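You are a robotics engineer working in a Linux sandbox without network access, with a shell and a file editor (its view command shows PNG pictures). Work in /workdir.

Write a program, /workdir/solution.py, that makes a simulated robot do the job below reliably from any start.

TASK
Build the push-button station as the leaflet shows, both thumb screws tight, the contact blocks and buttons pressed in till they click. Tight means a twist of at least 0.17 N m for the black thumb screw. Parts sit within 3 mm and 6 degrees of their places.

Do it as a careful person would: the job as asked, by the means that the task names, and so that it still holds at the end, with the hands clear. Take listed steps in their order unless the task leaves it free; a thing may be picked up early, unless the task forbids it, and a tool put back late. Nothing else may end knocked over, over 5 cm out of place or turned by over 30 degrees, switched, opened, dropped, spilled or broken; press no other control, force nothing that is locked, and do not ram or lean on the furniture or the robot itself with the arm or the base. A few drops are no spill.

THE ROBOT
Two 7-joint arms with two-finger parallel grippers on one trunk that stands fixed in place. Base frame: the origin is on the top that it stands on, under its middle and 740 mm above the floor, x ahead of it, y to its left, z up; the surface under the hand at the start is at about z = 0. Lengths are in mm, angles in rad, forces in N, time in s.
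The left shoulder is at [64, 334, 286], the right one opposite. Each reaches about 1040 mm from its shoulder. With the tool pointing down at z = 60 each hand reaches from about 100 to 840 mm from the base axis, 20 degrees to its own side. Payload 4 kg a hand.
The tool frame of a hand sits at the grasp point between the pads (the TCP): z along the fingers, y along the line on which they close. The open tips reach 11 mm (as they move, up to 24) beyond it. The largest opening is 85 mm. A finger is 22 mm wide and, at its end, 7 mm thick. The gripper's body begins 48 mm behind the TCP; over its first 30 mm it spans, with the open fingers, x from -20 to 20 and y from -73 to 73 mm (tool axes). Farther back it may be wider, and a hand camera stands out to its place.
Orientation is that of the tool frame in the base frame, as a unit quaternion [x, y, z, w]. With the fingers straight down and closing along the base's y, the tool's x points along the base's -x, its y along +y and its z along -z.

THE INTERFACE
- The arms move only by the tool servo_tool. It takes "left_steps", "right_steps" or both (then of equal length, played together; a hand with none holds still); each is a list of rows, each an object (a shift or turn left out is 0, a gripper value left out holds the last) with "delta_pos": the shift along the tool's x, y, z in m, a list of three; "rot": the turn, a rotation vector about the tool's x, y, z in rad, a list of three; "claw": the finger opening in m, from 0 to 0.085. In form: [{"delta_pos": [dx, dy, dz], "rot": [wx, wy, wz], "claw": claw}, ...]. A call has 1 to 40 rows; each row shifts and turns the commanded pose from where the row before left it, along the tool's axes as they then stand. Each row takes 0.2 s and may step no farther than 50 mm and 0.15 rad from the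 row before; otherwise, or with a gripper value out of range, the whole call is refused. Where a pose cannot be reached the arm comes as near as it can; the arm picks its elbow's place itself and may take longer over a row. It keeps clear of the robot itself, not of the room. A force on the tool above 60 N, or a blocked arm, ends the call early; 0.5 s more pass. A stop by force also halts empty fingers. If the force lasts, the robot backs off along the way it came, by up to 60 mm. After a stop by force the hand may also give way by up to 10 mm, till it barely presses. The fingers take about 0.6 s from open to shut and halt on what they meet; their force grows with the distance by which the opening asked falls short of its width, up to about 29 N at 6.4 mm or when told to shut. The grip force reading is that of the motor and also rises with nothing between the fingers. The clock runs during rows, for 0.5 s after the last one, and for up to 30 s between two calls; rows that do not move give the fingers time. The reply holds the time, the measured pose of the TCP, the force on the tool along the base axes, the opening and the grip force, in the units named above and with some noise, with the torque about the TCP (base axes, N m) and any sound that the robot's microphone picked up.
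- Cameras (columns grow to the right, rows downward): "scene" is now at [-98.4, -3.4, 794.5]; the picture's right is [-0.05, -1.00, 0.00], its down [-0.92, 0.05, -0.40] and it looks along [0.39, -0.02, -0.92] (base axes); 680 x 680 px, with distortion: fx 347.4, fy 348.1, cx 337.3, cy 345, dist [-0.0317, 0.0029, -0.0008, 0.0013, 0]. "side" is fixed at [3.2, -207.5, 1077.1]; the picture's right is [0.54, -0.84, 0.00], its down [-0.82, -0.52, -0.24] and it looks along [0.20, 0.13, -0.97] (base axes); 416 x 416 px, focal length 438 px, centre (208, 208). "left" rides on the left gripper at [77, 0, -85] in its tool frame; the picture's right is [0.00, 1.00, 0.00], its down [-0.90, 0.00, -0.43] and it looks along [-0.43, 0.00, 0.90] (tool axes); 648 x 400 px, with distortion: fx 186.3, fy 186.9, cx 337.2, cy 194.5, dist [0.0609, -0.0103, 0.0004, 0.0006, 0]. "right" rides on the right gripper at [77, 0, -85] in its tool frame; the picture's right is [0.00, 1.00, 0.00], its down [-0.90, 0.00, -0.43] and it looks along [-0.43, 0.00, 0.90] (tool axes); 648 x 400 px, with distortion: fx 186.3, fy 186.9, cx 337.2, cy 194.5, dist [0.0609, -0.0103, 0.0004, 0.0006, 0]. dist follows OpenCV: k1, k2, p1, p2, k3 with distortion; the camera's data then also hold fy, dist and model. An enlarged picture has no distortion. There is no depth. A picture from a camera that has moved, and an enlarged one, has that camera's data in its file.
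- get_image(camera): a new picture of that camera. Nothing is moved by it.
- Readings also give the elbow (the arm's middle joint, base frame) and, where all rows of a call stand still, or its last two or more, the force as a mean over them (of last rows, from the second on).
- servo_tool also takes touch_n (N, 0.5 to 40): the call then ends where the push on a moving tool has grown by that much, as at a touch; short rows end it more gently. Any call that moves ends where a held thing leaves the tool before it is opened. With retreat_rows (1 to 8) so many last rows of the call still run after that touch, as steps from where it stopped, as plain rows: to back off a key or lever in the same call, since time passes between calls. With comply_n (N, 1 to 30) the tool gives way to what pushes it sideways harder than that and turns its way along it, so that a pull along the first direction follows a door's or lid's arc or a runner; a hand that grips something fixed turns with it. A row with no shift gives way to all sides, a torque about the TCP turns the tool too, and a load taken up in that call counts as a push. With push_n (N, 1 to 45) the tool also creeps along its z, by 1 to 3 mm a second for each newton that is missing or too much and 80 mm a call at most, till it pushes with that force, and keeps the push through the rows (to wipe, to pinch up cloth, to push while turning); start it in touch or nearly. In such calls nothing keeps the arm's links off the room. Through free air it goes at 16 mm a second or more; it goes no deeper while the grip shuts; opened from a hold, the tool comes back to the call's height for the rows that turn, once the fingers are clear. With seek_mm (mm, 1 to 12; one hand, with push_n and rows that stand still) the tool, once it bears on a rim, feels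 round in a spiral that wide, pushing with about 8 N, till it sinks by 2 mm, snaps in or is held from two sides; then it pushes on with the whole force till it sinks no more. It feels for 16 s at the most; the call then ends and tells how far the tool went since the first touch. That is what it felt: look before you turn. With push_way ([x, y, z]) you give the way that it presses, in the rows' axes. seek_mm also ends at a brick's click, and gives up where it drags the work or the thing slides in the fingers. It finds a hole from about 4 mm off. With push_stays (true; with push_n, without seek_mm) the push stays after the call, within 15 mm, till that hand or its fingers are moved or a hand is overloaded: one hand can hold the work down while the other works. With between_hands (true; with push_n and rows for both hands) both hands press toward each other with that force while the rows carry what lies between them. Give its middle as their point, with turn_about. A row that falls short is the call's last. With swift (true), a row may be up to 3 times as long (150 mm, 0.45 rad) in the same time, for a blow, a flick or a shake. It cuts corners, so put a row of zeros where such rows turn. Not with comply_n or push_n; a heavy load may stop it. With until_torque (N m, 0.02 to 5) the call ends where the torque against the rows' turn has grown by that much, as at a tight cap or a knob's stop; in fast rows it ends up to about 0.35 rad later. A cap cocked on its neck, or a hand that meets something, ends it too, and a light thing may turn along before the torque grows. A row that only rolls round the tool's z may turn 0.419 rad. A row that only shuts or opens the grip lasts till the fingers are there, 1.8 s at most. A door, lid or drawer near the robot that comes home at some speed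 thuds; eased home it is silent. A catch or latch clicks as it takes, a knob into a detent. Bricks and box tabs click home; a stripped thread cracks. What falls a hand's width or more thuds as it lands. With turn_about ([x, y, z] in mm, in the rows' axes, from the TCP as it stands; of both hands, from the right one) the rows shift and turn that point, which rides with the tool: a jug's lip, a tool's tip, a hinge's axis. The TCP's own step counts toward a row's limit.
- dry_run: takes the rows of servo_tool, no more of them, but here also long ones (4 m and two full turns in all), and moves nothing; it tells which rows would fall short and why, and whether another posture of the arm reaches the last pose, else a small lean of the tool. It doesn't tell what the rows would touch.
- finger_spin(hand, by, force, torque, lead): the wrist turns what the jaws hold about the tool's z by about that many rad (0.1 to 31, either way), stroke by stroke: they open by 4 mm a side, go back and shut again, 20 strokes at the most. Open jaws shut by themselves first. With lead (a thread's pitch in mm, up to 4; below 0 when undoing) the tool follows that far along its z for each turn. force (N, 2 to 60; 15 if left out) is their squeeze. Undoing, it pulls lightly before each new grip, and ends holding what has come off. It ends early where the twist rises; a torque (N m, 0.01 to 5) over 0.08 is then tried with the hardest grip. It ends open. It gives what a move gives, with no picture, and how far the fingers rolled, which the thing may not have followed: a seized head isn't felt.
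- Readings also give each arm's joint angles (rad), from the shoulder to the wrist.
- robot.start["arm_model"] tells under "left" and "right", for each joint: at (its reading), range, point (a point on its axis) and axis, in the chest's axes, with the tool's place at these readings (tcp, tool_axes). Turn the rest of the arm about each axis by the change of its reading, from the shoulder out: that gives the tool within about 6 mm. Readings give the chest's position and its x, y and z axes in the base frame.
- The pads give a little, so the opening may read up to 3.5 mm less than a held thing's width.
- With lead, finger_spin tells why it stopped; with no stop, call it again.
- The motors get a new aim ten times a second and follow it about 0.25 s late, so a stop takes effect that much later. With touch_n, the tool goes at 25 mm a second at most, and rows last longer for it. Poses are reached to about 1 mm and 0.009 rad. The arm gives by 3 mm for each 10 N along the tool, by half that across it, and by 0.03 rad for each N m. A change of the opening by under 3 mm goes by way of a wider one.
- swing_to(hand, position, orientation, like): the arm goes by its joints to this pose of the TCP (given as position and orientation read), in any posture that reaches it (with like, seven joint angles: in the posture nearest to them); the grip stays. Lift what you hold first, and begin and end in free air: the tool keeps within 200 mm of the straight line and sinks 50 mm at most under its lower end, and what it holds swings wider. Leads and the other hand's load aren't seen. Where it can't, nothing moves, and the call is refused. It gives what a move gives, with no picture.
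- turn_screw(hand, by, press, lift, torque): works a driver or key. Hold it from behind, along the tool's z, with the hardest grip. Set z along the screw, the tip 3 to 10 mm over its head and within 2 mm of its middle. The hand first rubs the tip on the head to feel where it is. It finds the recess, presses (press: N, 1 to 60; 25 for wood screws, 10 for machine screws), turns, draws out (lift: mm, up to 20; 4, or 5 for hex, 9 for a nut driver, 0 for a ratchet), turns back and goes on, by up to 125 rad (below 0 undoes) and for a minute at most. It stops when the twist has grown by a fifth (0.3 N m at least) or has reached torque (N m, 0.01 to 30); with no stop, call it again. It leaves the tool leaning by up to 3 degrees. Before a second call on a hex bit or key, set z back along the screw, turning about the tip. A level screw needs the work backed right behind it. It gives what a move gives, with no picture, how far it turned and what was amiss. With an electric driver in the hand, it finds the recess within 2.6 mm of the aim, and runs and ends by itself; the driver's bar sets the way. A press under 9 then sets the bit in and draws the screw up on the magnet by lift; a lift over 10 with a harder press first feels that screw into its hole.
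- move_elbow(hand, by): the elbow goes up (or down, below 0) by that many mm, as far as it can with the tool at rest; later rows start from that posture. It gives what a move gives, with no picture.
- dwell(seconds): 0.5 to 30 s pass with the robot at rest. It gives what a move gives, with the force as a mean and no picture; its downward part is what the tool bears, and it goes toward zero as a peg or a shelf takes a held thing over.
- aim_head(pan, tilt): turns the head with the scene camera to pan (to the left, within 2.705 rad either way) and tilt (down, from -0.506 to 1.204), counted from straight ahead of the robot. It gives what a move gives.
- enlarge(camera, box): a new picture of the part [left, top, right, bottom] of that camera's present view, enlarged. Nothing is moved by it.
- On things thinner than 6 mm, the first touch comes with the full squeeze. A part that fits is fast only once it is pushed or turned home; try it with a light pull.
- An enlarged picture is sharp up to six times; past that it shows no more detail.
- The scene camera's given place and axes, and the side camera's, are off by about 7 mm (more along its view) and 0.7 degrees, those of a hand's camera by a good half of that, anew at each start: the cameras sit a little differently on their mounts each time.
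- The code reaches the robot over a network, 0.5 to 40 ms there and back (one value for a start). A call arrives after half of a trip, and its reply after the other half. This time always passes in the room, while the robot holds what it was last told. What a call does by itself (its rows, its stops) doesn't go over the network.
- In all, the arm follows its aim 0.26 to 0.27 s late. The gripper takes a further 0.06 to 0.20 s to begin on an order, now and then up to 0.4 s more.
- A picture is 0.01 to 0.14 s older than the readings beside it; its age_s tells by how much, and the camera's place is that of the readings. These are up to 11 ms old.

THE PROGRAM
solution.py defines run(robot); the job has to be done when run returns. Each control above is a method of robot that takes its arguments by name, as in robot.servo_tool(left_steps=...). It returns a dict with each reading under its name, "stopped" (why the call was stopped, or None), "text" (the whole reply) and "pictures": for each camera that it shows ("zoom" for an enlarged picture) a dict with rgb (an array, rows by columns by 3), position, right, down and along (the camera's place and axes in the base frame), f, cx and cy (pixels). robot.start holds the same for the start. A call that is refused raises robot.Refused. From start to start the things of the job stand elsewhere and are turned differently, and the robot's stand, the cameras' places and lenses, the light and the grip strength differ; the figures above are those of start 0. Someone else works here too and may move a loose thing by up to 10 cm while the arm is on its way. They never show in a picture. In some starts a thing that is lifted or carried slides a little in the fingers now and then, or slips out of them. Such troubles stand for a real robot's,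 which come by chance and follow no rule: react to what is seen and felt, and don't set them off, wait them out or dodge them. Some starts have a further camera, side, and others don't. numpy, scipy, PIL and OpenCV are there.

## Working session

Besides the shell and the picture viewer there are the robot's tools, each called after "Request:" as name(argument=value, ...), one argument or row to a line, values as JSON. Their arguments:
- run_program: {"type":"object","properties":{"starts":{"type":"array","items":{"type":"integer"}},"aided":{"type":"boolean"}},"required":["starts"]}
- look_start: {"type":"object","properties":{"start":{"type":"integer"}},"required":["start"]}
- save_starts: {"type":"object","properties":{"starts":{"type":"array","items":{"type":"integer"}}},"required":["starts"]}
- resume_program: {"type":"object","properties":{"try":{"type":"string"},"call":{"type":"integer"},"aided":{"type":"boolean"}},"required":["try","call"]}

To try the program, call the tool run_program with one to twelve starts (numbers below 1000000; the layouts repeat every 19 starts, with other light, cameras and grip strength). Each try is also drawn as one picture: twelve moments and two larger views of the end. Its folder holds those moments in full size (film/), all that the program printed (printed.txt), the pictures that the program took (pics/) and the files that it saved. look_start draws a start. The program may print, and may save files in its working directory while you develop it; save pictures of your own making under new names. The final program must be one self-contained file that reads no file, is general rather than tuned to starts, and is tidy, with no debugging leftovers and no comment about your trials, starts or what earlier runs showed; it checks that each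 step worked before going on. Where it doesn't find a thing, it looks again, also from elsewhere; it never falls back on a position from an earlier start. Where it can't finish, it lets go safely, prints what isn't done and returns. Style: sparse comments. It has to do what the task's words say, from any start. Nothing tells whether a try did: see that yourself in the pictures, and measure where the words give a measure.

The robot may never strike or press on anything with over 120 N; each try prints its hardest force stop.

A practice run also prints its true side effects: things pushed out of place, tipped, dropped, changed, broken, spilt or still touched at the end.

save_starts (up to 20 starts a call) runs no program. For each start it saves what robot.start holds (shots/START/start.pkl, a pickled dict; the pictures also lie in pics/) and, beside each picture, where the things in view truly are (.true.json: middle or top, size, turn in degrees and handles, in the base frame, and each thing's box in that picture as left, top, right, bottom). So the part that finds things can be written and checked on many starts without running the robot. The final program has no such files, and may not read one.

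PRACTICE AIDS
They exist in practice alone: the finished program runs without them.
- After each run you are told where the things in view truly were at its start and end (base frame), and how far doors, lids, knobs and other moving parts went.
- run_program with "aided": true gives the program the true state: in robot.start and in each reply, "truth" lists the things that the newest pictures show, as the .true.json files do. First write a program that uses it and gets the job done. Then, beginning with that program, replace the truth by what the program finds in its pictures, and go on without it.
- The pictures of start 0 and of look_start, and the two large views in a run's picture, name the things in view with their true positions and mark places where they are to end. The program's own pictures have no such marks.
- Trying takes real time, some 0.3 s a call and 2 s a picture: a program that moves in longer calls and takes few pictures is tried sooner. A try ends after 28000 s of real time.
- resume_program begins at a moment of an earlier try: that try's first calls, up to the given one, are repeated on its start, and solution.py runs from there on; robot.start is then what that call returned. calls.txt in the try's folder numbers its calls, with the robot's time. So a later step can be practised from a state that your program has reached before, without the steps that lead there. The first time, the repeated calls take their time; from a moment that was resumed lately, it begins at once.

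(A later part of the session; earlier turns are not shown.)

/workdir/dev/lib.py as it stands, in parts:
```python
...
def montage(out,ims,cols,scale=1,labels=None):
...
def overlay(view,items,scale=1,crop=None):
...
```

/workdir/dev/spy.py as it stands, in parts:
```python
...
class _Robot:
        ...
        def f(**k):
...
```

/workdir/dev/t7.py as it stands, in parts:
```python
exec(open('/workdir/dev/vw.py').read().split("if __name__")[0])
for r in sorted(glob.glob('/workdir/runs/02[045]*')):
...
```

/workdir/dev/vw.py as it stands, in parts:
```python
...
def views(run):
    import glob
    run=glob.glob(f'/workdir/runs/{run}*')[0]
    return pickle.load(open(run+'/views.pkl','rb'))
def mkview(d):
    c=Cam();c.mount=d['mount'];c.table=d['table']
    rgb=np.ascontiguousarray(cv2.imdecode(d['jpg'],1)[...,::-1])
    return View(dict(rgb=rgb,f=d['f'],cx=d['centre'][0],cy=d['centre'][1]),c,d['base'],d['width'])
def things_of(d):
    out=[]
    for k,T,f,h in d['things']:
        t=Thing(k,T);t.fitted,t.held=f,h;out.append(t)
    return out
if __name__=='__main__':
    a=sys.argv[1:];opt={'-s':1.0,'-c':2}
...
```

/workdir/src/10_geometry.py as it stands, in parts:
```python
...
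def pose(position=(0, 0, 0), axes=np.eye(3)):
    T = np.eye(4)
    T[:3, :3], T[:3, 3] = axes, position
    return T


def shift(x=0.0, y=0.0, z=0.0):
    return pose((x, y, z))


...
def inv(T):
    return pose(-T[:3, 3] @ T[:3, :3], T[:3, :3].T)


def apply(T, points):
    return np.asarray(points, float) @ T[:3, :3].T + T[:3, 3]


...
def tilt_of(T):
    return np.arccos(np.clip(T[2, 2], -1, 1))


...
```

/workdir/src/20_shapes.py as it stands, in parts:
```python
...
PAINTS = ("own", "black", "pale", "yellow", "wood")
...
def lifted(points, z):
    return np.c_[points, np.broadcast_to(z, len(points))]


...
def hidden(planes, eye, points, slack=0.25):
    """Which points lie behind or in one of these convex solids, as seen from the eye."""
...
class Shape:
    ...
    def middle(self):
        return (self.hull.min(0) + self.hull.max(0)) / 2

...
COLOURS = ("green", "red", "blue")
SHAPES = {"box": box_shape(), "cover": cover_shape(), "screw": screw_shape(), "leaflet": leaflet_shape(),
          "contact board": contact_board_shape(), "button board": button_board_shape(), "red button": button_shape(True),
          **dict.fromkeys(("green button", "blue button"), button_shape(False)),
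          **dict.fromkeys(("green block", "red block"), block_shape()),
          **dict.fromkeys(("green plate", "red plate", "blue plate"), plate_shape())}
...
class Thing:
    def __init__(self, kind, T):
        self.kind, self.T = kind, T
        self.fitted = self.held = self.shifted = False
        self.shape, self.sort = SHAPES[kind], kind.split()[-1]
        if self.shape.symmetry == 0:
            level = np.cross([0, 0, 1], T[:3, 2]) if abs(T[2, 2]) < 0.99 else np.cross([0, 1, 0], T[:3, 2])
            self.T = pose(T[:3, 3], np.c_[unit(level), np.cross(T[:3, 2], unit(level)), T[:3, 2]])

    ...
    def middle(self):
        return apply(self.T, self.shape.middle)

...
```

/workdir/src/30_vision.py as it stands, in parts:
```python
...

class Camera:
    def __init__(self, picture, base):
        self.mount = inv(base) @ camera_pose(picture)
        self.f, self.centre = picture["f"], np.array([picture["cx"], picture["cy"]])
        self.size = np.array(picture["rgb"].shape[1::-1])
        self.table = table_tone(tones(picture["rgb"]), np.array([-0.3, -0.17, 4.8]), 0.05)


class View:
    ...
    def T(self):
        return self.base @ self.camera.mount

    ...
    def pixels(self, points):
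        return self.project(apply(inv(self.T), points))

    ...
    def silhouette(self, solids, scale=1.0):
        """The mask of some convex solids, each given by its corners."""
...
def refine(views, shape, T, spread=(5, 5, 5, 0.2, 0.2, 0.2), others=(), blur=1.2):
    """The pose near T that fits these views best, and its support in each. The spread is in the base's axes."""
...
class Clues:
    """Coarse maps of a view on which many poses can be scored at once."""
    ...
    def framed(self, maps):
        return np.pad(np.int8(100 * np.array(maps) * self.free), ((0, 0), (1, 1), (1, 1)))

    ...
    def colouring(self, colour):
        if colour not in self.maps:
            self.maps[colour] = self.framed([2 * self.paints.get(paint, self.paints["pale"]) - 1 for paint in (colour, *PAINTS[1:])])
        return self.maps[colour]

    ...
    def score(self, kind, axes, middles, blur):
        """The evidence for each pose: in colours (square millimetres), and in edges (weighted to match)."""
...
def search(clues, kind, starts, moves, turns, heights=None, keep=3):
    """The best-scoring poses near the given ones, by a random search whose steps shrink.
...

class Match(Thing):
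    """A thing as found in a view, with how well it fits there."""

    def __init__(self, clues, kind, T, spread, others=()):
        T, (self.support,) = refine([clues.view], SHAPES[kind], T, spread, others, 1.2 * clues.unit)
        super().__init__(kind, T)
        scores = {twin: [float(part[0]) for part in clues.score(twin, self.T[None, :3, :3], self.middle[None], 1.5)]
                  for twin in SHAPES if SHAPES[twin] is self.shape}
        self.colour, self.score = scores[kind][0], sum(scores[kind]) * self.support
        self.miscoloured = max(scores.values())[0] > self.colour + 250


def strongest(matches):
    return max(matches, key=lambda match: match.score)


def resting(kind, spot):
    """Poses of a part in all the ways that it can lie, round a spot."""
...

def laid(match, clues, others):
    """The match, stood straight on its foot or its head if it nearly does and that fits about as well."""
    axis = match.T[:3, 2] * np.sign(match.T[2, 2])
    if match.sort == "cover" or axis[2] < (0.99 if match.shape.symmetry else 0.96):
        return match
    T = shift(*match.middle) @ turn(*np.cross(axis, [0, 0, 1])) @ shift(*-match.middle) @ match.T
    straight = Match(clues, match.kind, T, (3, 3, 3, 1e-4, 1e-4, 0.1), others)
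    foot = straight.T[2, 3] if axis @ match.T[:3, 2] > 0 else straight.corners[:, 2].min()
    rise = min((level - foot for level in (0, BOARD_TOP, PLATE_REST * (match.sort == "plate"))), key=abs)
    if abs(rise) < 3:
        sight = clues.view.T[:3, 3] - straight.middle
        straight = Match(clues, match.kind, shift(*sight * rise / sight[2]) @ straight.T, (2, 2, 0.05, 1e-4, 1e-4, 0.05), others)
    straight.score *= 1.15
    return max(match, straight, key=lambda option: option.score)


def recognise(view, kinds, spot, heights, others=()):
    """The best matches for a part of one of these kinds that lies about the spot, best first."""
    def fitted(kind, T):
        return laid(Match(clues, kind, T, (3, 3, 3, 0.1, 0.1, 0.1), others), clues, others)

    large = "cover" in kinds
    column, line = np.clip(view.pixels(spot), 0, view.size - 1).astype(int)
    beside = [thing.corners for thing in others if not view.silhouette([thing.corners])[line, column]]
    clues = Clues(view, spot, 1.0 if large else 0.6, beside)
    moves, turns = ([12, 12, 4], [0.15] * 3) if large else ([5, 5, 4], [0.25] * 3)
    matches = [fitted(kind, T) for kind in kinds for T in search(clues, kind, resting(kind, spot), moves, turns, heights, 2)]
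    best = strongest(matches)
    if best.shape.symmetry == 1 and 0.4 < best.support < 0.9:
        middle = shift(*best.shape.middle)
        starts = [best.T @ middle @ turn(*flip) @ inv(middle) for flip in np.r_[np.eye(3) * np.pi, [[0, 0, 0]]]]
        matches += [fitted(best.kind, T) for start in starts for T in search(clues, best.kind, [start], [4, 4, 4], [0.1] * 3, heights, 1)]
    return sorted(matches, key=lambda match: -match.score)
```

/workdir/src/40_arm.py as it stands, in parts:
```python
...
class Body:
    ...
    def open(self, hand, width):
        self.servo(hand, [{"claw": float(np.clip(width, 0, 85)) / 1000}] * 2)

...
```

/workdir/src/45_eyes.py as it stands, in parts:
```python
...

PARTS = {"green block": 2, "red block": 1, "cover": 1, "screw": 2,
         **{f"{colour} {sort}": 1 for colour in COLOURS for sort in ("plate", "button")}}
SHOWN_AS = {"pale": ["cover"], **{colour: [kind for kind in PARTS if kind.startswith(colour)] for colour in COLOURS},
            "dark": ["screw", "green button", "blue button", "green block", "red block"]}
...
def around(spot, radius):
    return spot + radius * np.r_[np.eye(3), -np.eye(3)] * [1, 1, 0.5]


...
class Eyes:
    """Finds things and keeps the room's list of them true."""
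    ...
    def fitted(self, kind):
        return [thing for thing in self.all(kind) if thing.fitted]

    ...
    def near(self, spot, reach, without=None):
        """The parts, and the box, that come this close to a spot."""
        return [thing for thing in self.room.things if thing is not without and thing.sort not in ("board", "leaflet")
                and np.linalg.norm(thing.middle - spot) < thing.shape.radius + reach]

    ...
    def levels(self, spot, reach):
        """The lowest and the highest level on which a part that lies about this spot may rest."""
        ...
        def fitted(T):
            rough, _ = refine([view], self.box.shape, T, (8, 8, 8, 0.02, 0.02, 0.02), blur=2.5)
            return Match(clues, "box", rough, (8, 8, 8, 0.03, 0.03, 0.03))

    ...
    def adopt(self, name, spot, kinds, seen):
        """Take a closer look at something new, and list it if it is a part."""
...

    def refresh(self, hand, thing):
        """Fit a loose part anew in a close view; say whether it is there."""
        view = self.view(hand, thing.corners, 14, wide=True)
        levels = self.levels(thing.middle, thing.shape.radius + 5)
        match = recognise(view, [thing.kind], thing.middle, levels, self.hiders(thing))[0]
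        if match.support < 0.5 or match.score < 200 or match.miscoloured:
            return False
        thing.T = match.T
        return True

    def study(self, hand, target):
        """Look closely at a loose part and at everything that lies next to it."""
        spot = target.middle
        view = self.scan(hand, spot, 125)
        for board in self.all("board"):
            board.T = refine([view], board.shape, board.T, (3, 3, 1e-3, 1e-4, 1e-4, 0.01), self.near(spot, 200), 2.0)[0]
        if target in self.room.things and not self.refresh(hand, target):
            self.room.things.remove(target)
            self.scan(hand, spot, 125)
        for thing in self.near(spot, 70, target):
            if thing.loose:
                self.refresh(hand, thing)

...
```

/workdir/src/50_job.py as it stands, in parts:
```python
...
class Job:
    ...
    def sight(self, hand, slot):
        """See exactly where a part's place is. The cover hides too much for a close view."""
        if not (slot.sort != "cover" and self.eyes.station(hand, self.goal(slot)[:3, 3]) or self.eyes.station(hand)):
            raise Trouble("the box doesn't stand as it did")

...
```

View /workdir/dev/out.png

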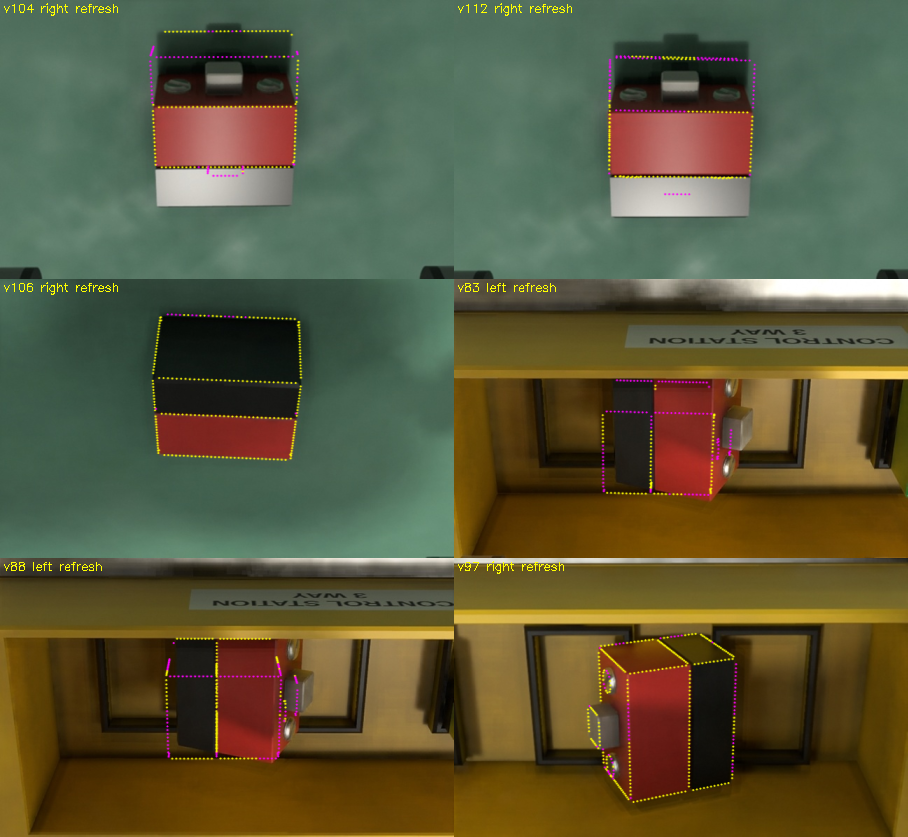

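```bash
cd /workdir && python - <<'EOF'
p='src/30_vision.py';s=open(p).read()
a=s.index('class Match(Thing):');b=s.index('def strongest(')
s=s[:a]+'''class Match(Thing):
    """A thing as found in a view, and maybe in earlier ones, with how well it fits there."""

    def __init__(self, clues, kind, T, spread, others=(), earlier=()):
        sightings = [clues, *earlier]
        T, self.supports = refine([seen.view for seen in sightings], SHAPES[kind], T, spread, others, 1.2 * clues.unit)
        super().__init__(kind, T)
        scores = {twin: np.mean([seen.score(twin, self.T[None, :3, :3], self.middle[None], 1.5) for seen in sightings], 0).ravel()
                  for twin in SHAPES if SHAPES[twin] is self.shape}
        self.clues, self.earlier, self.support = clues, earlier, np.mean(self.supports)
        self.colour, self.score = scores[kind][0], sum(scores[kind]) * self.support
        self.miscoloured = max(score[0] for score in scores.values()) > self.colour + 250


'''+s[b:]
s=s.replace('''def laid(match, clues, others):
    """The match, stood straight on its foot or its head if it nearly does and that fits about as well."""
    axis = match.T[:3, 2] * np.sign(match.T[2, 2])
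''','''def laid(clues, kind, T, others, earlier=()):
    """The match near T, stood straight on its foot or its head if it nearly does and that fits about as well."""
    match = Match(clues, kind, T, (3, 3, 3, 0.1, 0.1, 0.1), others, earlier)
    axis = match.T[:3, 2] * np.sign(match.T[2, 2])
''')
s=s.replace("straight = Match(clues, match.kind, T, (3, 3, 3, 1e-4, 1e-4, 0.1), others)","straight = Match(clues, kind, T, (3, 3, 3, 1e-4, 1e-4, 0.1), others, earlier)")
s=s.replace("straight = Match(clues, match.kind, shift(*sight * rise / sight[2]) @ straight.T, (2, 2, 0.05, 1e-4, 1e-4, 0.05), others)","straight = Match(clues, kind, shift(*sight * rise / sight[2]) @ straight.T, (2, 2, 0.05, 1e-4, 1e-4, 0.05), others, earlier)")
s=s.replace('''    def fitted(kind, T):
        return laid(Match(clues, kind, T, (3, 3, 3, 0.1, 0.1, 0.1), others), clues, others)

''','')
s=s.replace("matches = [fitted(kind, T) for kind","matches = [laid(clues, kind, T, others) for kind")
s=s.replace("matches += [fitted(best.kind, T) for start in starts for T in search(clues, best.kind, [start], [4, 4, 4], [0.1] * 3, heights, 1)]",
"matches += [laid(clues, best.kind, T, others) for start in starts\n                    for T in search(clues, best.kind, [start], [4, 4, 4], [0.1] * 3, heights, 1)]")
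open(p,'w').write(s)
p='src/20_shapes.py';s=open(p).read()
s=s.replace("        self.kind, self.T = kind, T\n        self.fitted","        self.kind, self.T, self.sightings = kind, T, []\n        self.fitted")
open(p,'w').write(s)
p='src/45_eyes.py';s=open(p).read()
a=s.index('    def refresh(');b=s.index('    def study(')
s=s[:a]+'''    def refresh(self, hand, thing):
        """Fit a loose part anew in a close view; say whether it is there. Earlier views count too, as long as they agree."""
        view, hiders = self.view(hand, thing.corners, 14, wide=True), self.hiders(thing)
        matches = recognise(view, [thing.kind], thing.middle, self.levels(thing.middle, thing.shape.radius + 5), hiders)
        best = strongest([matches[0], laid(matches[0].clues, thing.kind, thing.T, hiders)])
        if thing.sightings and not (best.support > 0.85 and best.T[2, 2] > 0.9999):
            joint = strongest(laid(best.clues, thing.kind, start.T, hiders, thing.sightings) for start in (thing, *matches[:3]))
            if min(joint.supports) > 0.5 and joint.supports[0] > best.support - 0.2:
                best = joint
        if best.support < 0.5 or best.score < 200 or best.miscoloured:
            return False
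        thing.T, thing.sightings = best.T, [best.clues, *best.earlier][:2] + [*best.earlier[-1:]][:len(best.earlier) > 1]
        return True

'''+s[b:]
s=s.replace("[best.clues, *best.earlier][:2] + [*best.earlier[-1:]][:len(best.earlier) > 1]","[*best.earlier[:2], best.clues]")
open(p,'w').write(s)
EOF
cat > dev/t10.py <<'EOF'
# replay the refresh views of a run for one kind:  t10.py run kind v1 v2 ...
import sys
exec(open('/workdir/dev/vw.py').read().split("if __name__")[0])
def replay(run,kind,ns,show=False,single=False):
    D=views(run);thing=None;ims=[];out=[]
    for n in ns:
        d=D['views'][n];v=mkview(d);ths=things_of(d);T=d['show'][0][1]
        me=min((t for t in ths if t.kind==kind),key=lambda t:np.linalg.norm(t.middle-apply(T,SHAPES[kind].middle)))
        if thing is None or single: thing=me
        e=Eyes.__new__(Eyes);e.room=type('R',(),{})();e.room.things=[thing if t is me else t for t in ths];e.box=ths[0];e.view=lambda *a,**k:v
        r=e.refresh('left',thing);s=refine([v],thing.shape,thing.T,[1e-3]*6,e.hiders(thing))[1][0]
        B=inv(e.box.T);out.append(f"{n}:{'' if r else 'X'}{np.round(apply(B,thing.middle)).astype(int)}t{np.degrees(tilt_of(thing.T)):.0f} s{s:.2f} n{len(thing.sightings)}")
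        if show: ims.append(overlay(v,[(thing.shape,thing.T,e.hiders(thing))]))
    print(run,*out,sep=' | ')
    if show: montage('/workdir/dev/out.png',ims,3,0.6,ns)
SETS=[('026_start207','green block',[48,53]),('026_start207','green block',[86,88]),('026_start207','green block',[152,154,157,159,162]),
('026_start196','green block',[57,59,61,63,65,67]),('026_start196','green block',[52,54]),('026_start196','red block',[106,108,110,115,117,119]),
('026_start202','green block',[46,48,50,52]),('026_start202','red block',[81,83,88]),('026_start202','red block',[95,97]),('026_start202','red block',[102,104,106,108,112]),('026_start202','red block',[104,106])]
if __name__=='__main__':
    if len(sys.argv)>3: replay(sys.argv[1],sys.argv[2],list(map(int,sys.argv[3:])),True)
    else:
        for s in SETS: replay(*s,single=len(sys.argv)>1)
EOF
time python dev/t10.py; python dev/t10.py s
```

```text
026_start207 | 48:[-17   1  25]t59 s0.92 n1 | 53:[-17   1  25]t58 s0.93 n2
026_start207 | 86:[ 2  1 25]t83 s0.73 n1 | 88:[ 0  2 26]t89 s0.96 n2
026_start207 | 152:[51  4 34]t88 s0.75 n1 | 154:[52  4 31]t88 s0.69 n2 | 157:[51  4 26]t90 s0.92 n3 | 159:[51  4 26]t90 s0.93 n3 | 162:[51  4 26]t90 s0.94 n3
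026_start196 | 57:[-35  -3  26]t118 s0.76 n1 | 59:[-46  -4  25]t85 s0.57 n2 | 61:[-40  -4  26]t94 s0.89 n3 | 63:[-39  -4  26]t94 s0.94 n3 | 65:[-39  -4  26]t94 s0.92 n3 | 67:[-39  -4  26]t94 s0.88 n3
026_start196 | 52:[-45  -4  24]t114 s0.98 n1 | 54:[-45  -4  24]t114 s0.96 n2
026_start196 | 106:[25  3 27]t125 s0.91 n1 | 108:[26  2 29]t123 s0.78 n2 | 110:[26  2 29]t124 s0.81 n3 | 115:[25  2 29]t124 s0.75 n3 | 117:[26  2 29]t124 s0.76 n3 | 119:[26  2 29]t124 s0.81 n3
026_start202 | 46:[-28  -6  24]t116 s0.93 n1 | 48:[-28  -5  25]t116 s0.87 n2 | 50:[-28  -5  25]t116 s0.85 n3 | 52:[-28  -5  25]t116 s0.81 n3
026_start202 | 81:[18 -3 31]t60 s0.56 n1 | 83:[23 -4 36]t91 s0.68 n1 | 88:[23 -4 36]t91 s0.74 n2
026_start202 | 95:[24 -3 29]t91 s0.64 n1 | 97:[20 -6 25]t68 s0.78 n2
026_start202 | 102:[ 319 -296   11]t87 s0.92 n1 | 104:[ 319 -296   11]t88 s0.83 n2 | 106:[ 319 -296   11]t88 s0.90 n3 | 108:[ 319 -296   11]t89 s0.85 n3 | 112:[ 319 -296   12]t89 s0.89 n3
026_start202 | 104:[ 319 -296   11]t89 s0.87 n1 | 106:[ 319 -296   11]t88 s0.88 n2
026_start207 | 48:[-17   1  25]t59 s0.92 n1 | 53:[-20   4  22]t69 s0.55 n1
026_start207 | 86:[ 2  1 25]t83 s0.73 n1 | 88:[-1  6 26]t95 s0.89 n1
026_start207 | 152:[51  4 34]t88 s0.75 n1 | 154:[54  5 28]t95 s0.77 n1 | 157:[52  4 32]t88 s0.65 n1 | 159:[51  4 33]t89 s0.72 n1 | 162:[51  3 26]t88 s0.91 n1
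026_start196 | 57:[-35  -3  26]t118 s0.76 n1 | 59:[-47  -4  27]t90 s0.52 n1 | 61:[-40  -4  26]t94 s0.84 n1 | 63:[-39  -4  26]t95 s0.96 n1 | 65:[-40  -4  26]t94 s0.91 n1 | 67:[-46  -4  26]t87 s0.58 n1
026_start196 | 52:[-45  -4  24]t114 s0.98 n1 | 54:[-50  -4  28]t97 s0.92 n1
026_start196 | 106:[25  3 27]t125 s0.91 n1 | 108:[26  0 25]t122 s0.72 n1 | 110:[25  3 27]t124 s0.86 n1 | 115:[25  2 27]t125 s0.89 n1 | 117:[26  1 27]t125 s0.93 n1 | 119:[17 -1 36]t136 s0.65 n1
026_start202 | 46:[-28  -6  24]t116 s0.93 n1 | 48:[-28  -4  23]t116 s0.88 n1 | 50:[-28  -6  24]t116 s0.92 n1 | 52:[-28  -5  24]t116 s0.88 n1
026_start202 | 81:[18 -3 31]t60 s0.56 n1 | 83:[19 -3 22]t65 s0.89 n1 | 88:[26  0 19]t100 s0.62 n1
026_start202 | 95:[24 -3 29]t91 s0.64 n1 | 97:[20 -6 24]t68 s0.79 n1
026_start202 | 102:[ 319 -296   11]t87 s0.92 n1 | 104:[ 319 -296   11]t89 s0.87 n1 | 106:[ 320 -297   11]t88 s0.94 n1 | 108:[ 321 -299   10]t77 s0.62 n1 | 112:[ 324 -299   11]t88 s0.67 n1
026_start202 | 104:[ 319 -296   11]t89 s0.87 n1 | 106:[ 320 -297   11]t88 s0.94 n1
real	0m16.396s
user	0m16.110s
sys	0m0.260s
```

```bash
cd /workdir && python - <<'EOF'
p='src/30_vision.py';s=open(p).read()
s=s.replace('''        if colour not in self.maps:
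            self.maps[colour] = self.framed([2 * self.paints.get(paint, self.paints["pale"]) - 1 for paint in (colour, *PAINTS[1:])])
''','''        """How much each pixel speaks for or against each paint. Inside the box, a part's sides mirror the yellow walls."""
        if colour not in self.maps:
            against = 1 - MIRROR * self.paints["yellow"] * (colour in COLOURS)
            maps = (self.paints.get(paint, self.paints["pale"]) for paint in (colour, *PAINTS[1:]))
            self.maps[colour] = self.framed([like - against * (1 - like) for like in maps])
''')
s=s.replace('''    beside = [thing.corners for thing in others if not view.silhouette([thing.corners])[line, column]]
''','''    beside = [thing.corners for thing in others if not view.silhouette([thing.corners])[line, column]]
    for box in (thing for thing in others if thing.kind == "box" and WALLS):
        eye, points = apply(inv(box.T), view.T[:3, 3]), apply(inv(box.T), around(spot, 14))
        for (outline, low, high, _), planes in zip(box.shape.solids, box.shape.planes):
            if 0 < hidden(planes[None], eye, points).sum() and not hidden(planes[None], eye, points.mean(0)[None]):
                beside.append(apply(box.T, np.r_[lifted(outline, low), lifted(outline, high)]))
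''')
s=s.replace("class Camera:","import os\nMIRROR=float(os.environ.get('MIRROR',0));WALLS=int(os.environ.get('WALLS',0))\nclass Camera:")
open(p,'w').write(s)
EOF
cat > dev/t11.py <<'EOF'
# single-view recognition in the box against the joint fit
exec(open('/workdir/dev/t10.py').read().split("def replay")[0])
import re
CASES=[]
TRUE={('026_start207','green block',(48,50,51,53,55)):[-17,1,25],('026_start207','green block',(86,88)):[0,2,26],('026_start207','green block',(152,154,157,159,162,164,167,169,172)):[51,4,26],
('026_start196','green block',(57,59,61,63,65,67,69,71)):[-39,-4,26],('026_start196','green block',(52,54)):[-45,-4,24],('026_start196','red block',(106,108,110,113,115,117,119,121)):[25,2,27],
('026_start202','green block',(46,48,50,52)):[-28,-5,24],('026_start202','red block',(81,83,85,86,88,95,97)):[20,-5,24]}
Ds={}
for MIRROR,WALLS in ((0,0),(.7,0),(1,0),(0,1),(.7,1),(1,1)):
    errs=[]
    for (run,kind,ns),mid in TRUE.items():
        if run not in Ds: Ds[run]=views(run)
        for n in ns:
            d=Ds[run]['views'][n];v=mkview(d);ths=things_of(d);box=ths[0];spot=apply(box.T,np.array(mid)+[3,-2,2])
            others=[t for t in ths if (t.fitted or t is box)]
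            m=recognise(v,[kind],spot,(0,76),others)[0]
            e=apply(inv(box.T),m.middle)-mid;errs.append(np.linalg.norm(e*[1,1,.6]))
    errs=np.array(errs);print(MIRROR,WALLS,(errs<3).mean(),np.mean(np.minimum(errs,10)),np.round(errs).astype(int))
EOF
time python dev/t11.py
```

```text
0 0 0.37777777777777777 3.420630096162071 [1 1 4 0 4 6 4 4 4 4 4 4 4 5 3 4 2 8 1 3 5 7 1 3 2 2 1 1 1 6 5 1 2 5 1 0 1 4 0 5 8 8 5 5 4]
0.7 0 0.5777777777777777 2.926535409465122 [ 1  1  1  0  0  6  3  3  3  0  3  0  3  0  1  0  2  8  1 10  0  7  5  4  1  3  7  1  1  5  0  6  2  1  1  4  1  2  1  8  8  5  6  5  2]
1 0 0.5555555555555556 3.373804889583687 [ 4  1  1  0  4  5  0  3  4  0  1  2  1  4  1  1  3  7  1  8  3 10  6  1  0  5  7  1  8 11  5  5  2  1  1  0  1  2  1  2  6  3  8  5  7]
0 1 0.4666666666666667 3.156152503542432 [ 1  1  4  0  4  6  4  4  4  4  4  4  4  5  3  4  2  8  1  3  1  7  1  1  2  2  1  1  1  6  5  1  2  5  1  1  1  0  0  2  6  6 11  5  4]
0.7 1 0.5777777777777777 2.946714433953619 [ 1  1  1  0  0  6  3  3  3  0  3  0  3  0  1  0  2  8  1 10  9  7  5  1  1  3  7  1  1  5  0  6  2  1  1  0  1  3  1  7  7  5  5  5  2]
1 1 0.4888888888888889 3.6381130049505286 [ 4  1  1  0  4  5  0  3  4  0  1  2  1  4  1  1  3  7  1  8  0 10  6  1  0  5  7  1  8 11  5  5  2  1  1  1  1  4  1  8  6  7 10  6  7]
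real	1m21.864s
user	1m20.058s
sys	0m0.691s
```

```bash
cd /workdir && python - <<'EOF'
p='src/30_vision.py';s=open(p).read()
a=s.index('    for box in (thing for thing in others if thing.kind == "box" and WALLS)');b=s.index('    clues = Clues(view, spot, 1.0 if large')
s=s[:a]+s[b:]
s=s.replace("import os\nMIRROR=float(os.environ.get('MIRROR',0));WALLS=int(os.environ.get('WALLS',0))\n","").replace("MIRROR","0.7")
open(p,'w').write(s)
EOF
cat > dev/t11.py <<'EOF'
exec(open('/workdir/dev/t10.py').read().split("def replay")[0])
TRUE={('026_start207','green block',(48,50,51,53,55)):[-17,1,25],('026_start207','green block',(86,88)):[0,2,26],('026_start207','green block',(152,154,157,159,162,164,167,169,172)):[51,4,26],
('026_start196','green block',(57,59,61,63,65,67,69,71)):[-39,-4,26],('026_start196','green block',(52,54)):[-45,-4,24],('026_start196','red block',(106,108,110,113,115,117,119,121)):[25,2,27],
('026_start202','green block',(46,48,50,52)):[-28,-5,24],('026_start202','red block',(81,83,85,86,88,95,97)):[20,-5,24]}
Ds={};cases=[]
for (run,kind,ns),mid in TRUE.items():
    if run not in Ds: Ds[run]=views(run)
    for n in ns:
        d=Ds[run]['views'][n];v=mkview(d);ths=things_of(d);box=ths[0];spot=apply(box.T,np.array(mid)+[3,-2,2])
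        cases.append((run,kind,ns,v,box,spot,mid,[t for t in ths if (t.fitted or t is box)]))
def test(f,name):
    errs=[];t=time.time()
    for run,kind,ns,v,box,spot,mid,others in cases:
        m=f(v,kind,spot,others)
        e=apply(inv(box.T),m.middle)-mid;errs.append(np.linalg.norm(e*[1,1,.6]))
    errs=np.array(errs);print(name,f'{(errs<3).mean():.2f} {np.mean(np.minimum(errs,10)):.2f} {(time.time()-t)/len(cases):.2f}s',np.round(errs).astype(int))
def rec(v,kind,spot,others,heights=(0,76),keep=2,tilts=False,power=0):
    column, line = np.clip(v.pixels(spot), 0, v.size - 1).astype(int)
    beside = [thing.corners for thing in others if not v.silhouette([thing.corners])[line, column]]
    clues=Clues(v,spot,.6,beside);st=resting(kind,spot)
    if tilts:
        rng=np.random.default_rng(0);R=Rotation.random(4000,random_state=0).as_matrix()
        st=np.r_[st,[pose(spot+rng.normal(size=3)*[5,5,0],r)@shift(*-SHAPES[kind].middle) for r in R]]
    ms=[laid(clues,kind,T,others) for T in search(clues,kind,st,[5,5,4],[.25]*3,heights,keep)]
    return max(ms,key=lambda m:m.score*m.support**power)
for kw in (dict(),dict(keep=4),dict(keep=4,power=1),dict(keep=4,tilts=True),dict(keep=4,tilts=True,power=1),dict(heights=(8,14)),dict(heights=(8,14),keep=4,power=1),dict(heights=(8,14),keep=4,tilts=True,power=1)):
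    test(partial(rec,**kw),kw)
EOF
time python dev/t11.py
```

```text
{} 0.58 2.93 0.25s [ 1  1  1  0  0  6  3  3  3  0  3  0  3  0  1  0  2  8  1 10  0  7  5  4  1  3  7  1  1  5  0  6  2  1  1  4  1  2  1  8  8  5  6  5  2]
{'keep': 4} 0.69 2.36 0.34s [ 1  1  1  0  0  1  1  0  0  0  3  0  1  0  1  0  1  8  1  0  1  7  1  4  4  5  7  1  1  3  0  2  2  1  1  4  1  2  1 11  8  8  6  5  2]
{'keep': 4, 'power': 1} 0.73 2.22 0.33s [ 1  1  1  0  0  1  1  0  0  0  1  0  1  0  1  0  1  8  1  0  1  7  1  4  4  5  7  1  1  3  0  2  2  1  1  4  1  2  1 11  8  8  1  8  2]
{'keep': 4, 'tilts': True} 0.60 2.93 0.60s [1 4 1 0 0 5 5 0 0 3 2 2 1 0 1 2 4 7 1 5 4 8 1 2 4 2 1 1 1 7 6 2 2 6 1 3 1 3 1 7 8 6 4 7 2]
{'keep': 4, 'tilts': True, 'power': 1} 0.64 2.78 0.45s [ 1  1  1  0  0  5  5  0  0  3  2  2  1  0  1  2  4  7  1  5  4 11  1  2  1  2  1  1  1  5  6  2  2  6  1  3  1  3  1  7  8  6  4  7  2]
{'heights': (8, 14)} 0.51 3.02 0.27s [1 1 1 0 4 1 5 4 4 2 1 0 1 3 1 0 2 8 1 7 0 7 1 1 4 7 1 5 1 0 6 6 2 5 1 3 1 3 1 5 9 5 6 6 5]
{'heights': (8, 14), 'keep': 4, 'power': 1} 0.58 2.77 0.33s [ 1  1  1  0  4  1  0  4  0  2  1  0  1  1  1  6  1 10  1  6  0  7  1  1  3  6  1  5  1  0  3  6  2  5  1  3  1  3  1  5  7  6  6  6  7]
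{'heights': (8, 14), 'keep': 4, 'tilts': True, 'power': 1} 0.71 2.35 0.69s [ 1  1  1  1  0  1  6  0  0  0  0  2  6  2  5  0  4  5  1  6  0  7  1  3  0  1  1  1  1  1  5  2  2  1  1  3  1  2  1  5 11  8  4  4  1]
real	2m28.166s
user	2m21.967s
sys	0m3.434s
```

```bash
cd /workdir && ls dev; for f in dev/t1.py dev/t2.py dev/t3.py; do echo "--- $f"; head -30 $f | cut -c1-200; done
```

```text
ba0.py
base0.py
brd.py
brd2.py
build.sh
cal.pkl
cal1.py
cal2.py
chk.py
col.pkl
col1.py
collect.py
dbg1.py
dbg2.py
dims.py
fit1.py
flip.py
grid.py
inh.py
kin0.py
leaf.py
leaflets.pkl
lg.sh
lib.py
m1.py
man1.py
mock.py
mont.py
out.png
out1.png
prof.py
rec1.py
room.py
sab.py
side.py
side2.py
spy.py
st.py
stats.py
stop3.py
sur1.py
t1.py
t10.py
t11.py
t2.py
t3.py
t4.py
t5.py
t5b.py
t6.py
t7.py
t8.py
t9.py
tile.py
top.py
truth.py
truths.py
vw.py
x1.py
--- dev/t1.py
import numpy as np
def run(robot):
    def s(tag,r):
        txt=[l for l in r['text'].splitlines() if not l.startswith(('left','right','time','chest','head','truth','scene','side'))]
        print(tag,r['time'],r['left_position'],r['left_ft_force'],r.get('left_mean force'),r['left_width'],txt)
    s('start',robot.start)
    s('push15',robot.servo_tool(left_steps=[{}]*10,push_n=15))
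    s('dwell',robot.dwell(seconds=1))
    s('still',robot.servo_tool(left_steps=[{}]*2))
    s('up1',robot.servo_tool(left_steps=[{'delta_pos':[0,0,-.001]},{},{}]))
    s('up2',robot.servo_tool(left_steps=[{'delta_pos':[0,0,-.002]},{},{}]))
    s('push15',robot.servo_tool(left_steps=[{}]*10,push_n=15))
    s('push2',robot.servo_tool(left_steps=[{}]*6,push_n=2))
    s('push15',robot.servo_tool(left_steps=[{}]*10,push_n=15))
    s('open',robot.servo_tool(left_steps=[{'claw':.026}]*2))
    s('still',robot.servo_tool(left_steps=[{}]*2))
    s('up10',robot.servo_tool(left_steps=[{'delta_pos':[0,0,-.01]},{},{}]))
    s('up10',robot.servo_tool(left_steps=[{'delta_pos':[0,0,-.01]},{},{}]))
    s('up10',robot.servo_tool(left_steps=[{'delta_pos':[0,0,-.01]},{},{}]))
--- dev/t2.py
exec(open('/workdir/dev/vw.py').read().split("if __name__")[0])
D=views('017_start2');d=D['views'][82]
class R: pass
r=R();r.start=D['start'];b=Body(r)
T=d['base'];print(T,d['joints'])
col=Cloud(b.room.columns['left']);tr=Cloud(b.room.trunk)
for dz in (0,20,31,42):
    G=T@shift(z=dz);q=b.chains['right'].solve(G,near=d['joints']['right'])
    c,rad=b.chains['right'].balls(tuple(q));o,orad=b.chains['left'].balls(tuple(d['joints']['left']))
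    print(dz,G[:3,3],b.room.hand_room(col,G,44,80),'col',(col.distances(c,200)-rad)[10:],'trunk',(tr.distances(c,300)-rad).min(),'other',(np.linalg.norm(c[:,None]-o,axis=2)-rad[:,None]-orad).min())
--- dev/t3.py
exec(open('/workdir/dev/vw.py').read().split("if __name__")[0])
D=views('017_start6');ims=[]
for n in (59,63,69,74,82,90):
    d=D['views'][n];v=mkview(d);th=things_of(d);spot=apply(d['show'][0][1],SHAPES['cover'].middle)
    oth=[t for t in th if t.sort not in('board','leaflet','cover') and np.linalg.norm(t.middle-spot)<t.shape.radius+160]
    t=time.time();ms=recognise(v,['cover'],spot,(0,76),oth)
    print(n,[f"{m.middle.round()} t{np.degrees(tilt_of(m.T)):.0f} s{m.support:.2f} {m.score:.0f}" for m in ms[:4]],f'{time.time()-t:.1f}')
    if n in(74,82): ims.append(overlay(v,[(ms[0].shape,ms[0].T)],2,(420,800)))
montage('dev/out.png',ims,2,1)
```

```bash
cd /workdir && python - <<'EOF'
p='src/30_vision.py';s=open(p).read()
s=s.replace('''    return max(matches, key=lambda match: match.score)
''','''    return max(matches, key=lambda match: match.score * match.support)
''')
s=s.replace("    return max(match, straight, key=lambda option: option.score)","    return strongest([match, straight])")
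s=s.replace("    return sorted(matches, key=lambda match: -match.score)","    return sorted(matches, key=lambda match: -match.score * match.support)")
s=s.replace("    matches = [laid(clues, kind, T, others) for kind in kinds for T in search(clues, kind, resting(kind, spot), moves, turns, heights, 2)]",
"    matches = [laid(clues, kind, T, others) for kind in kinds\n               for T in search(clues, kind, resting(kind, spot), moves, turns, heights, 2 if kinds[1:] else 4)]")
open(p,'w').write(s)
EOF
cat > dev/t12.py <<'EOF'
# regression: replay refresh / adopt views of finished runs and list where the result differs from the logged one
exec(open('/workdir/dev/t10.py').read().split("def replay")[0])
import re
n=bad=0;t0=time.time()
for run in sys.argv[1:]:
    D=views(run);log=open(glob.glob(f'/workdir/runs/{run}*')[0]+'/log.txt').read()
    for i,d in enumerate(D['views']):
        if d['by'] not in('refresh','adopt') or 'show' not in d: continue
        line=re.search(rf'(refresh|adopt \w+) v{i} .*',log).group(0)
        v=mkview(d);ths=things_of(d);kind,T=d['show'][0];mid=apply(T,SHAPES[kind].middle)
        e=Eyes.__new__(Eyes);e.room=type('R',(),{})();e.room.things=ths;e.box=ths[0];e.view=lambda *a,**k:v
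        if d['by']=='refresh':
            me=min((t for t in ths if t.kind==kind),key=lambda t:np.linalg.norm(t.middle-mid))
            r=e.refresh('left',me);new=me;ok=' True ' in line
        else:
            seen=[t for t in ths if t.loose];k=len(seen);kinds=SHOWN_AS['pale' if kind=='cover' else 'dark' if kind=='screw' else kind.split()[0]]
            e.adopt(d['name'],d['args'][0][0].mean(0),kinds,seen);r=len(seen)>k;new=seen[-1] if r else None;ok='TAKEN' in line
        n+=1
        if r!=ok or r and (new.kind!=kind or np.linalg.norm(new.middle-mid)>2 or abs(tilt_of(new.T)-tilt_of(T))>.1):
            bad+=1;print(run,line[:90],'=>',r,new and (new.kind,new.middle,round(np.degrees(tilt_of(new.T)))))
print(n,bad,time.time()-t0)
EOF
(python dev/t12.py 024_start196 024_start197 024_start198 025_start203 > /tmp/a.txt 2>&1 & python dev/t12.py 024_start199 024_start200 024_start201 025_start206 > /tmp/b.txt 2>&1; wait); cat /tmp/a.txt /tmp/b.txt | cut -c1-220
```

```text
024_start196 adopt scene v23 TAKEN blue plate [ 252.7 -182.7   21.7] t0 s0.80 c886 sc1713 => True ('blue plate', array([ 250.82, -181.8 ,   25.68]), 0)
024_start196 adopt scene v31 TAKEN green button [ 399.6 -348.2   20.5] t0 s0.87 c426 sc1278 => True ('green button', array([ 398.39, -347.36,   22.44]), 0)
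024_start197 adopt scene v25 TAKEN screw [447.7 277.9  16. ] t0 s0.90 c451 sc823 => True ('screw', array([445.11, 276.56,  19.66]), 0)
024_start197 refresh v49 True cover [337.1 321.1  41.5] t31 s0.51 c5682 sc3732 moved [-2.5 -6.5 22.8] => True ('cover', array([342.12, 328.29,  15.33]), 1)
024_start198 adopt scene v22 TAKEN blue plate [ 315.6 -110.    21.5] t2 s0.93 c836 sc1781 => True ('blue plate', array([ 313.35, -109.48,   25.51]), 0)
025_start203 adopt scene v24 TAKEN blue plate [ 223.  -185.3   21.7] t0 s0.74 c907 sc1626 => True ('blue plate', array([ 221.96, -184.61,   24.3 ]), 4)
025_start203 adopt scene v30 TAKEN red plate [ 230.1 -321.3   21.7] t0 s0.81 c838 sc1641 => True ('red plate', array([ 228.79, -320.08,   24.83]), 0)
025_start203 refresh v47 True cover [358.2 319.1  20. ] t2 s0.65 c3248 sc4128 moved [-4.2 -1.8  3.5] => True ('cover', array([367.3 , 321.99,  12.54]), 1)
143 8 155.91123843193054
024_start199 adopt scene v20 TAKEN green block [178.1 231.3  16.7] t0 s0.93 c972 sc1961 => True ('green block', array([176.99, 230.41,  19.84]), 0)
024_start199 adopt scene v21 TAKEN green button [ 194.5 -125.2   20.9] t0 s0.82 c390 sc1136 => True ('green button', array([ 195.83, -125.76,   17.2 ]), 0)
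024_start199 adopt scene v22 TAKEN blue plate [ 266.7 -192.3   21.7] t0 s0.75 c850 sc1585 => True ('blue plate', array([ 258.02, -191.3 ,   23.05]), 161)
024_start199 adopt scene v23 TAKEN blue button [ 502.2 -277.6   12.3] t180 s0.78 c433 sc933 => False None
024_start199 refresh v35 True screw [202.7 315.2  13.7] t10 s0.84 c71 sc295 moved [ 4.   0.4 -2.3] => True ('screw', array([199.75, 313.93,  16.  ]), 0)
024_start200 adopt scene v18 TAKEN cover [407.3 173.   16.2] t0 s0.90 c8536 sc12486 => True ('cover', array([408.71, 173.48,  14.07]), 1)
024_start200 adopt scene v23 TAKEN screw [202.2 214.5  26. ] t0 s0.79 c393 sc640 => True ('screw', array([204.37, 216.07,  20.4 ]), 0)
024_start200 refresh v49 True screw [199.7 221.7  20.2] t53 s0.52 c200 sc231 moved [-2.5  7.2 -5.8] => True ('screw', array([203.68, 217.28,  34.36]), 180)
024_start200 refresh v69 True cover [410.5 172.2  13.4] t1 s0.80 c3648 sc5570 moved [ 3.2 -0.8 -2.8] => True ('cover', array([408.21, 172.35,  15.59]), 1)
024_start200 refresh v72 False cover [464.3 148.1  52.9] t159 s0.38 c16643 sc6361 moved [0. 0. 0.] => True ('cover', array([407.59, 172.6 ,  16.44]), 0)
024_start201 adopt scene v18 TAKEN cover [421.3 291.6  13.2] t13 s0.63 c6072 sc6978 => True ('cover', array([419.36, 290.54,  16.12]), 13)
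024_start201 adopt scene v25 TAKEN screw [218.8 109.8  26. ] t0 s0.77 c419 sc615 => True ('screw', array([221.81, 110.87,  17.66]), 4)
024_start201 adopt scene v30 TAKEN red plate [ 259.  -338.4   21.7] t0 s0.78 c752 sc1559 => True ('red plate', array([ 257.43, -336.91,   25.16]), 0)
024_start201 refresh v46 True cover [423.6 292.4  14.3] t18 s0.70 c2907 sc3840 moved [2.3 0.8 1.1] => True ('cover', array([417.18, 285.65,  18.68]), 19)
024_start201 refresh v49 False cover [419.9 290.1  17.8] t14 s0.48 c2631 sc2407 moved [0. 0. 0.] => True ('cover', array([423.9 , 290.86,  13.72]), 19)
025_start206 adopt scene v18 TAKEN green plate [ 207.  -184.3   24.8] t0 s0.68 c760 sc1425 => True ('green plate', array([ 206.22, -183.86,   26.82]), 0)
025_start206 adopt scene v23 TAKEN blue plate [ 205.  -116.8   21.7] t0 s0.81 c837 sc1602 => True ('blue plate', array([ 203.78, -116.34,   24.82]), 0)
025_start206 adopt scene v25 TAKEN screw [389.2 298.1  22.8] t0 s0.87 c379 sc713 => True ('screw', array([390.47, 298.89,  20.73]), 0)
025_start206 adopt scene v27 TAKEN cover [222.8 492.2  20.4] t5 s0.72 c3575 sc4022 => False None
025_start206 adopt scene v28 TAKEN green block [155.1 299.7  23.8] t27 s0.88 c887 sc1484 => True ('green block', array([155.74, 300.36,  21.92]), 26)
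025_start206 refresh v34 True green block [159.1 299.7  25.2] t27 s0.82 c696 sc963 moved [4.  0.  1.4] => True ('green block', array([156.22, 299.83,  22.48]), 27)
025_start206 refresh v62 True cover [209.2 490.7  64.2] t42 s0.63 c2587 sc2351 moved [-13.6  -1.5  43.8 => True ('cover', array([228.95, 501.32,  15.39]), 14)
025_start206 refresh v65 True cover [200.1 684.7  25.9] t166 s0.56 c-669 sc773 moved [ -9.1 194.  -38.3 => True ('cover', array([170.16, 650.37,  31.49]), 169)
025_start206 adopt left v82 TAKEN cover [232.7 500.9   6. ] t1 s0.86 c5172 sc8117 => True ('cover', array([236.16, 512.69,  13.63]), 2)
025_start206 refresh v84 True cover [287.7 496.1  24.4] t17 s0.57 c13556 sc9515 moved [55.  -4.8 18.5] => True ('cover', array([231.75, 502.  ,   4.91]), 2)
025_start206 adopt scene v93 TAKEN cover [221.9 498.3  21. ] t7 s0.94 c3053 sc4745 => False None
025_start206 adopt scene v95 TAKEN screw [305.6 397.8  23.9] t91 s0.77 c263 sc492 => True ('screw', array([307.01, 399.08,  21.22]), 91)
197 27 190.88288927078247
```

```bash
cd /workdir && cat > dev/t13.py <<'EOF'
exec(open('/workdir/dev/t10.py').read().split("def replay")[0])
ims=[]
for run,i in (('025_start206',27),('025_start206',93),('024_start199',23),('024_start199',22),('025_start206',65),('024_start200',49)):
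    D=views(run);d=D['views'][i];v=mkview(d);ths=things_of(d);kind,T=d['show'][0]
    e=Eyes.__new__(Eyes);e.room=type('R',(),{})();e.room.things=ths;e.box=ths[0]
    spot=d['args'][0][0].mean(0);reach=100 if kind=='cover' else 30
    ms=recognise(v,[kind],spot,e.levels(spot,reach),[t for t in e.near(spot,110) if t.kind!=kind])
    print(run,i,spot,[f"{m.middle.round()} t{np.degrees(tilt_of(m.T)):.0f} s{m.support:.2f} {m.score:.0f}" for m in ms[:5]])
    ims.append(overlay(v,[(ms[0].shape,ms[0].T)]))
montage('dev/out.png',ims,3,.55)
EOF
python dev/t13.py; grep -E "blue button" runs/024_start199/log.txt | head -5 | cut -c1-150
```

```text
025_start206 27 [280.5  490.86  25.  ] ['[229. 501.  10.] t1 s0.48 4957', '[229. 501.   9.] t0 s0.47 4876', '[224. 494.  19.] t6 s0.36 4086', '[223. 497.  20.] t178 s0.35 3359', '[229. 500.  13.] t3 s0.31 3148']
025_start206 93 [281.37 499.01  25.  ] ['[224. 501.  17.] t6 s0.35 3372', '[221. 504.  16.] t172 s0.33 3321', '[224. 498.  16.] t2 s0.29 2678', '[221. 498.  19.] t1 s0.20 1722']
024_start199 23 [ 495.5  -274.51   25.  ] ['[ 502. -277.   13.] t180 s0.76 915', '[ 511. -282.   15.] t92 s0.34 246', '[ 512. -283.   14.] t85 s0.33 233', '[ 508. -280.   14.] t95 s0.26 173']
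024_start199 22 [ 261.3  -190.76   25.  ] ['[ 258. -191.   23.] t161 s0.93 1262', '[ 267. -192.   22.] t3 s0.81 1417', '[ 265. -192.   22.] t169 s0.80 814', '[ 261. -190.   23.] t25 s0.46 249']
025_start206 65 [209.56 490.75  63.8 ] ['[167. 651.  31.] t169 s0.87 979', '[166. 650.  32.] t169 s0.68 659', '[166. 698.  22.] t11 s0.72 606', '[164. 704.  22.] t170 s0.59 483', '[ 72. 754.  14.] t169 s0.38 375']
024_start200 49 [202.2  214.51  27.33] ['[202. 217.  21.] t46 s0.69 312', '[201. 219.  22.] t53 s0.63 304', '[200. 216.  21.] t51 s0.58 252', '[195. 213.  19.] t66 s0.40 161']
  47     95 adopt scene v23 TAKEN blue button [ 502.2 -277.6   12.3] t180 s0.78 c433 sc933
 247    370 adopt left v75 no blue button [544.7 131.6  13.5] t92 s0.50 c-125 sc105
 536   1079 == begin right blue button try 1
 536   1079 PLAN blue button right cost 15.8/0.0 w22+22 lean -180 slant 0 aside at [ 502.2 -277.6   12.3] 1.9s
 542   1090 refresh v132 True blue button [ 498.3 -277.8   16.8] t180 s0.94 c345 sc1027 moved [-4.  -0.2  4.5]
```

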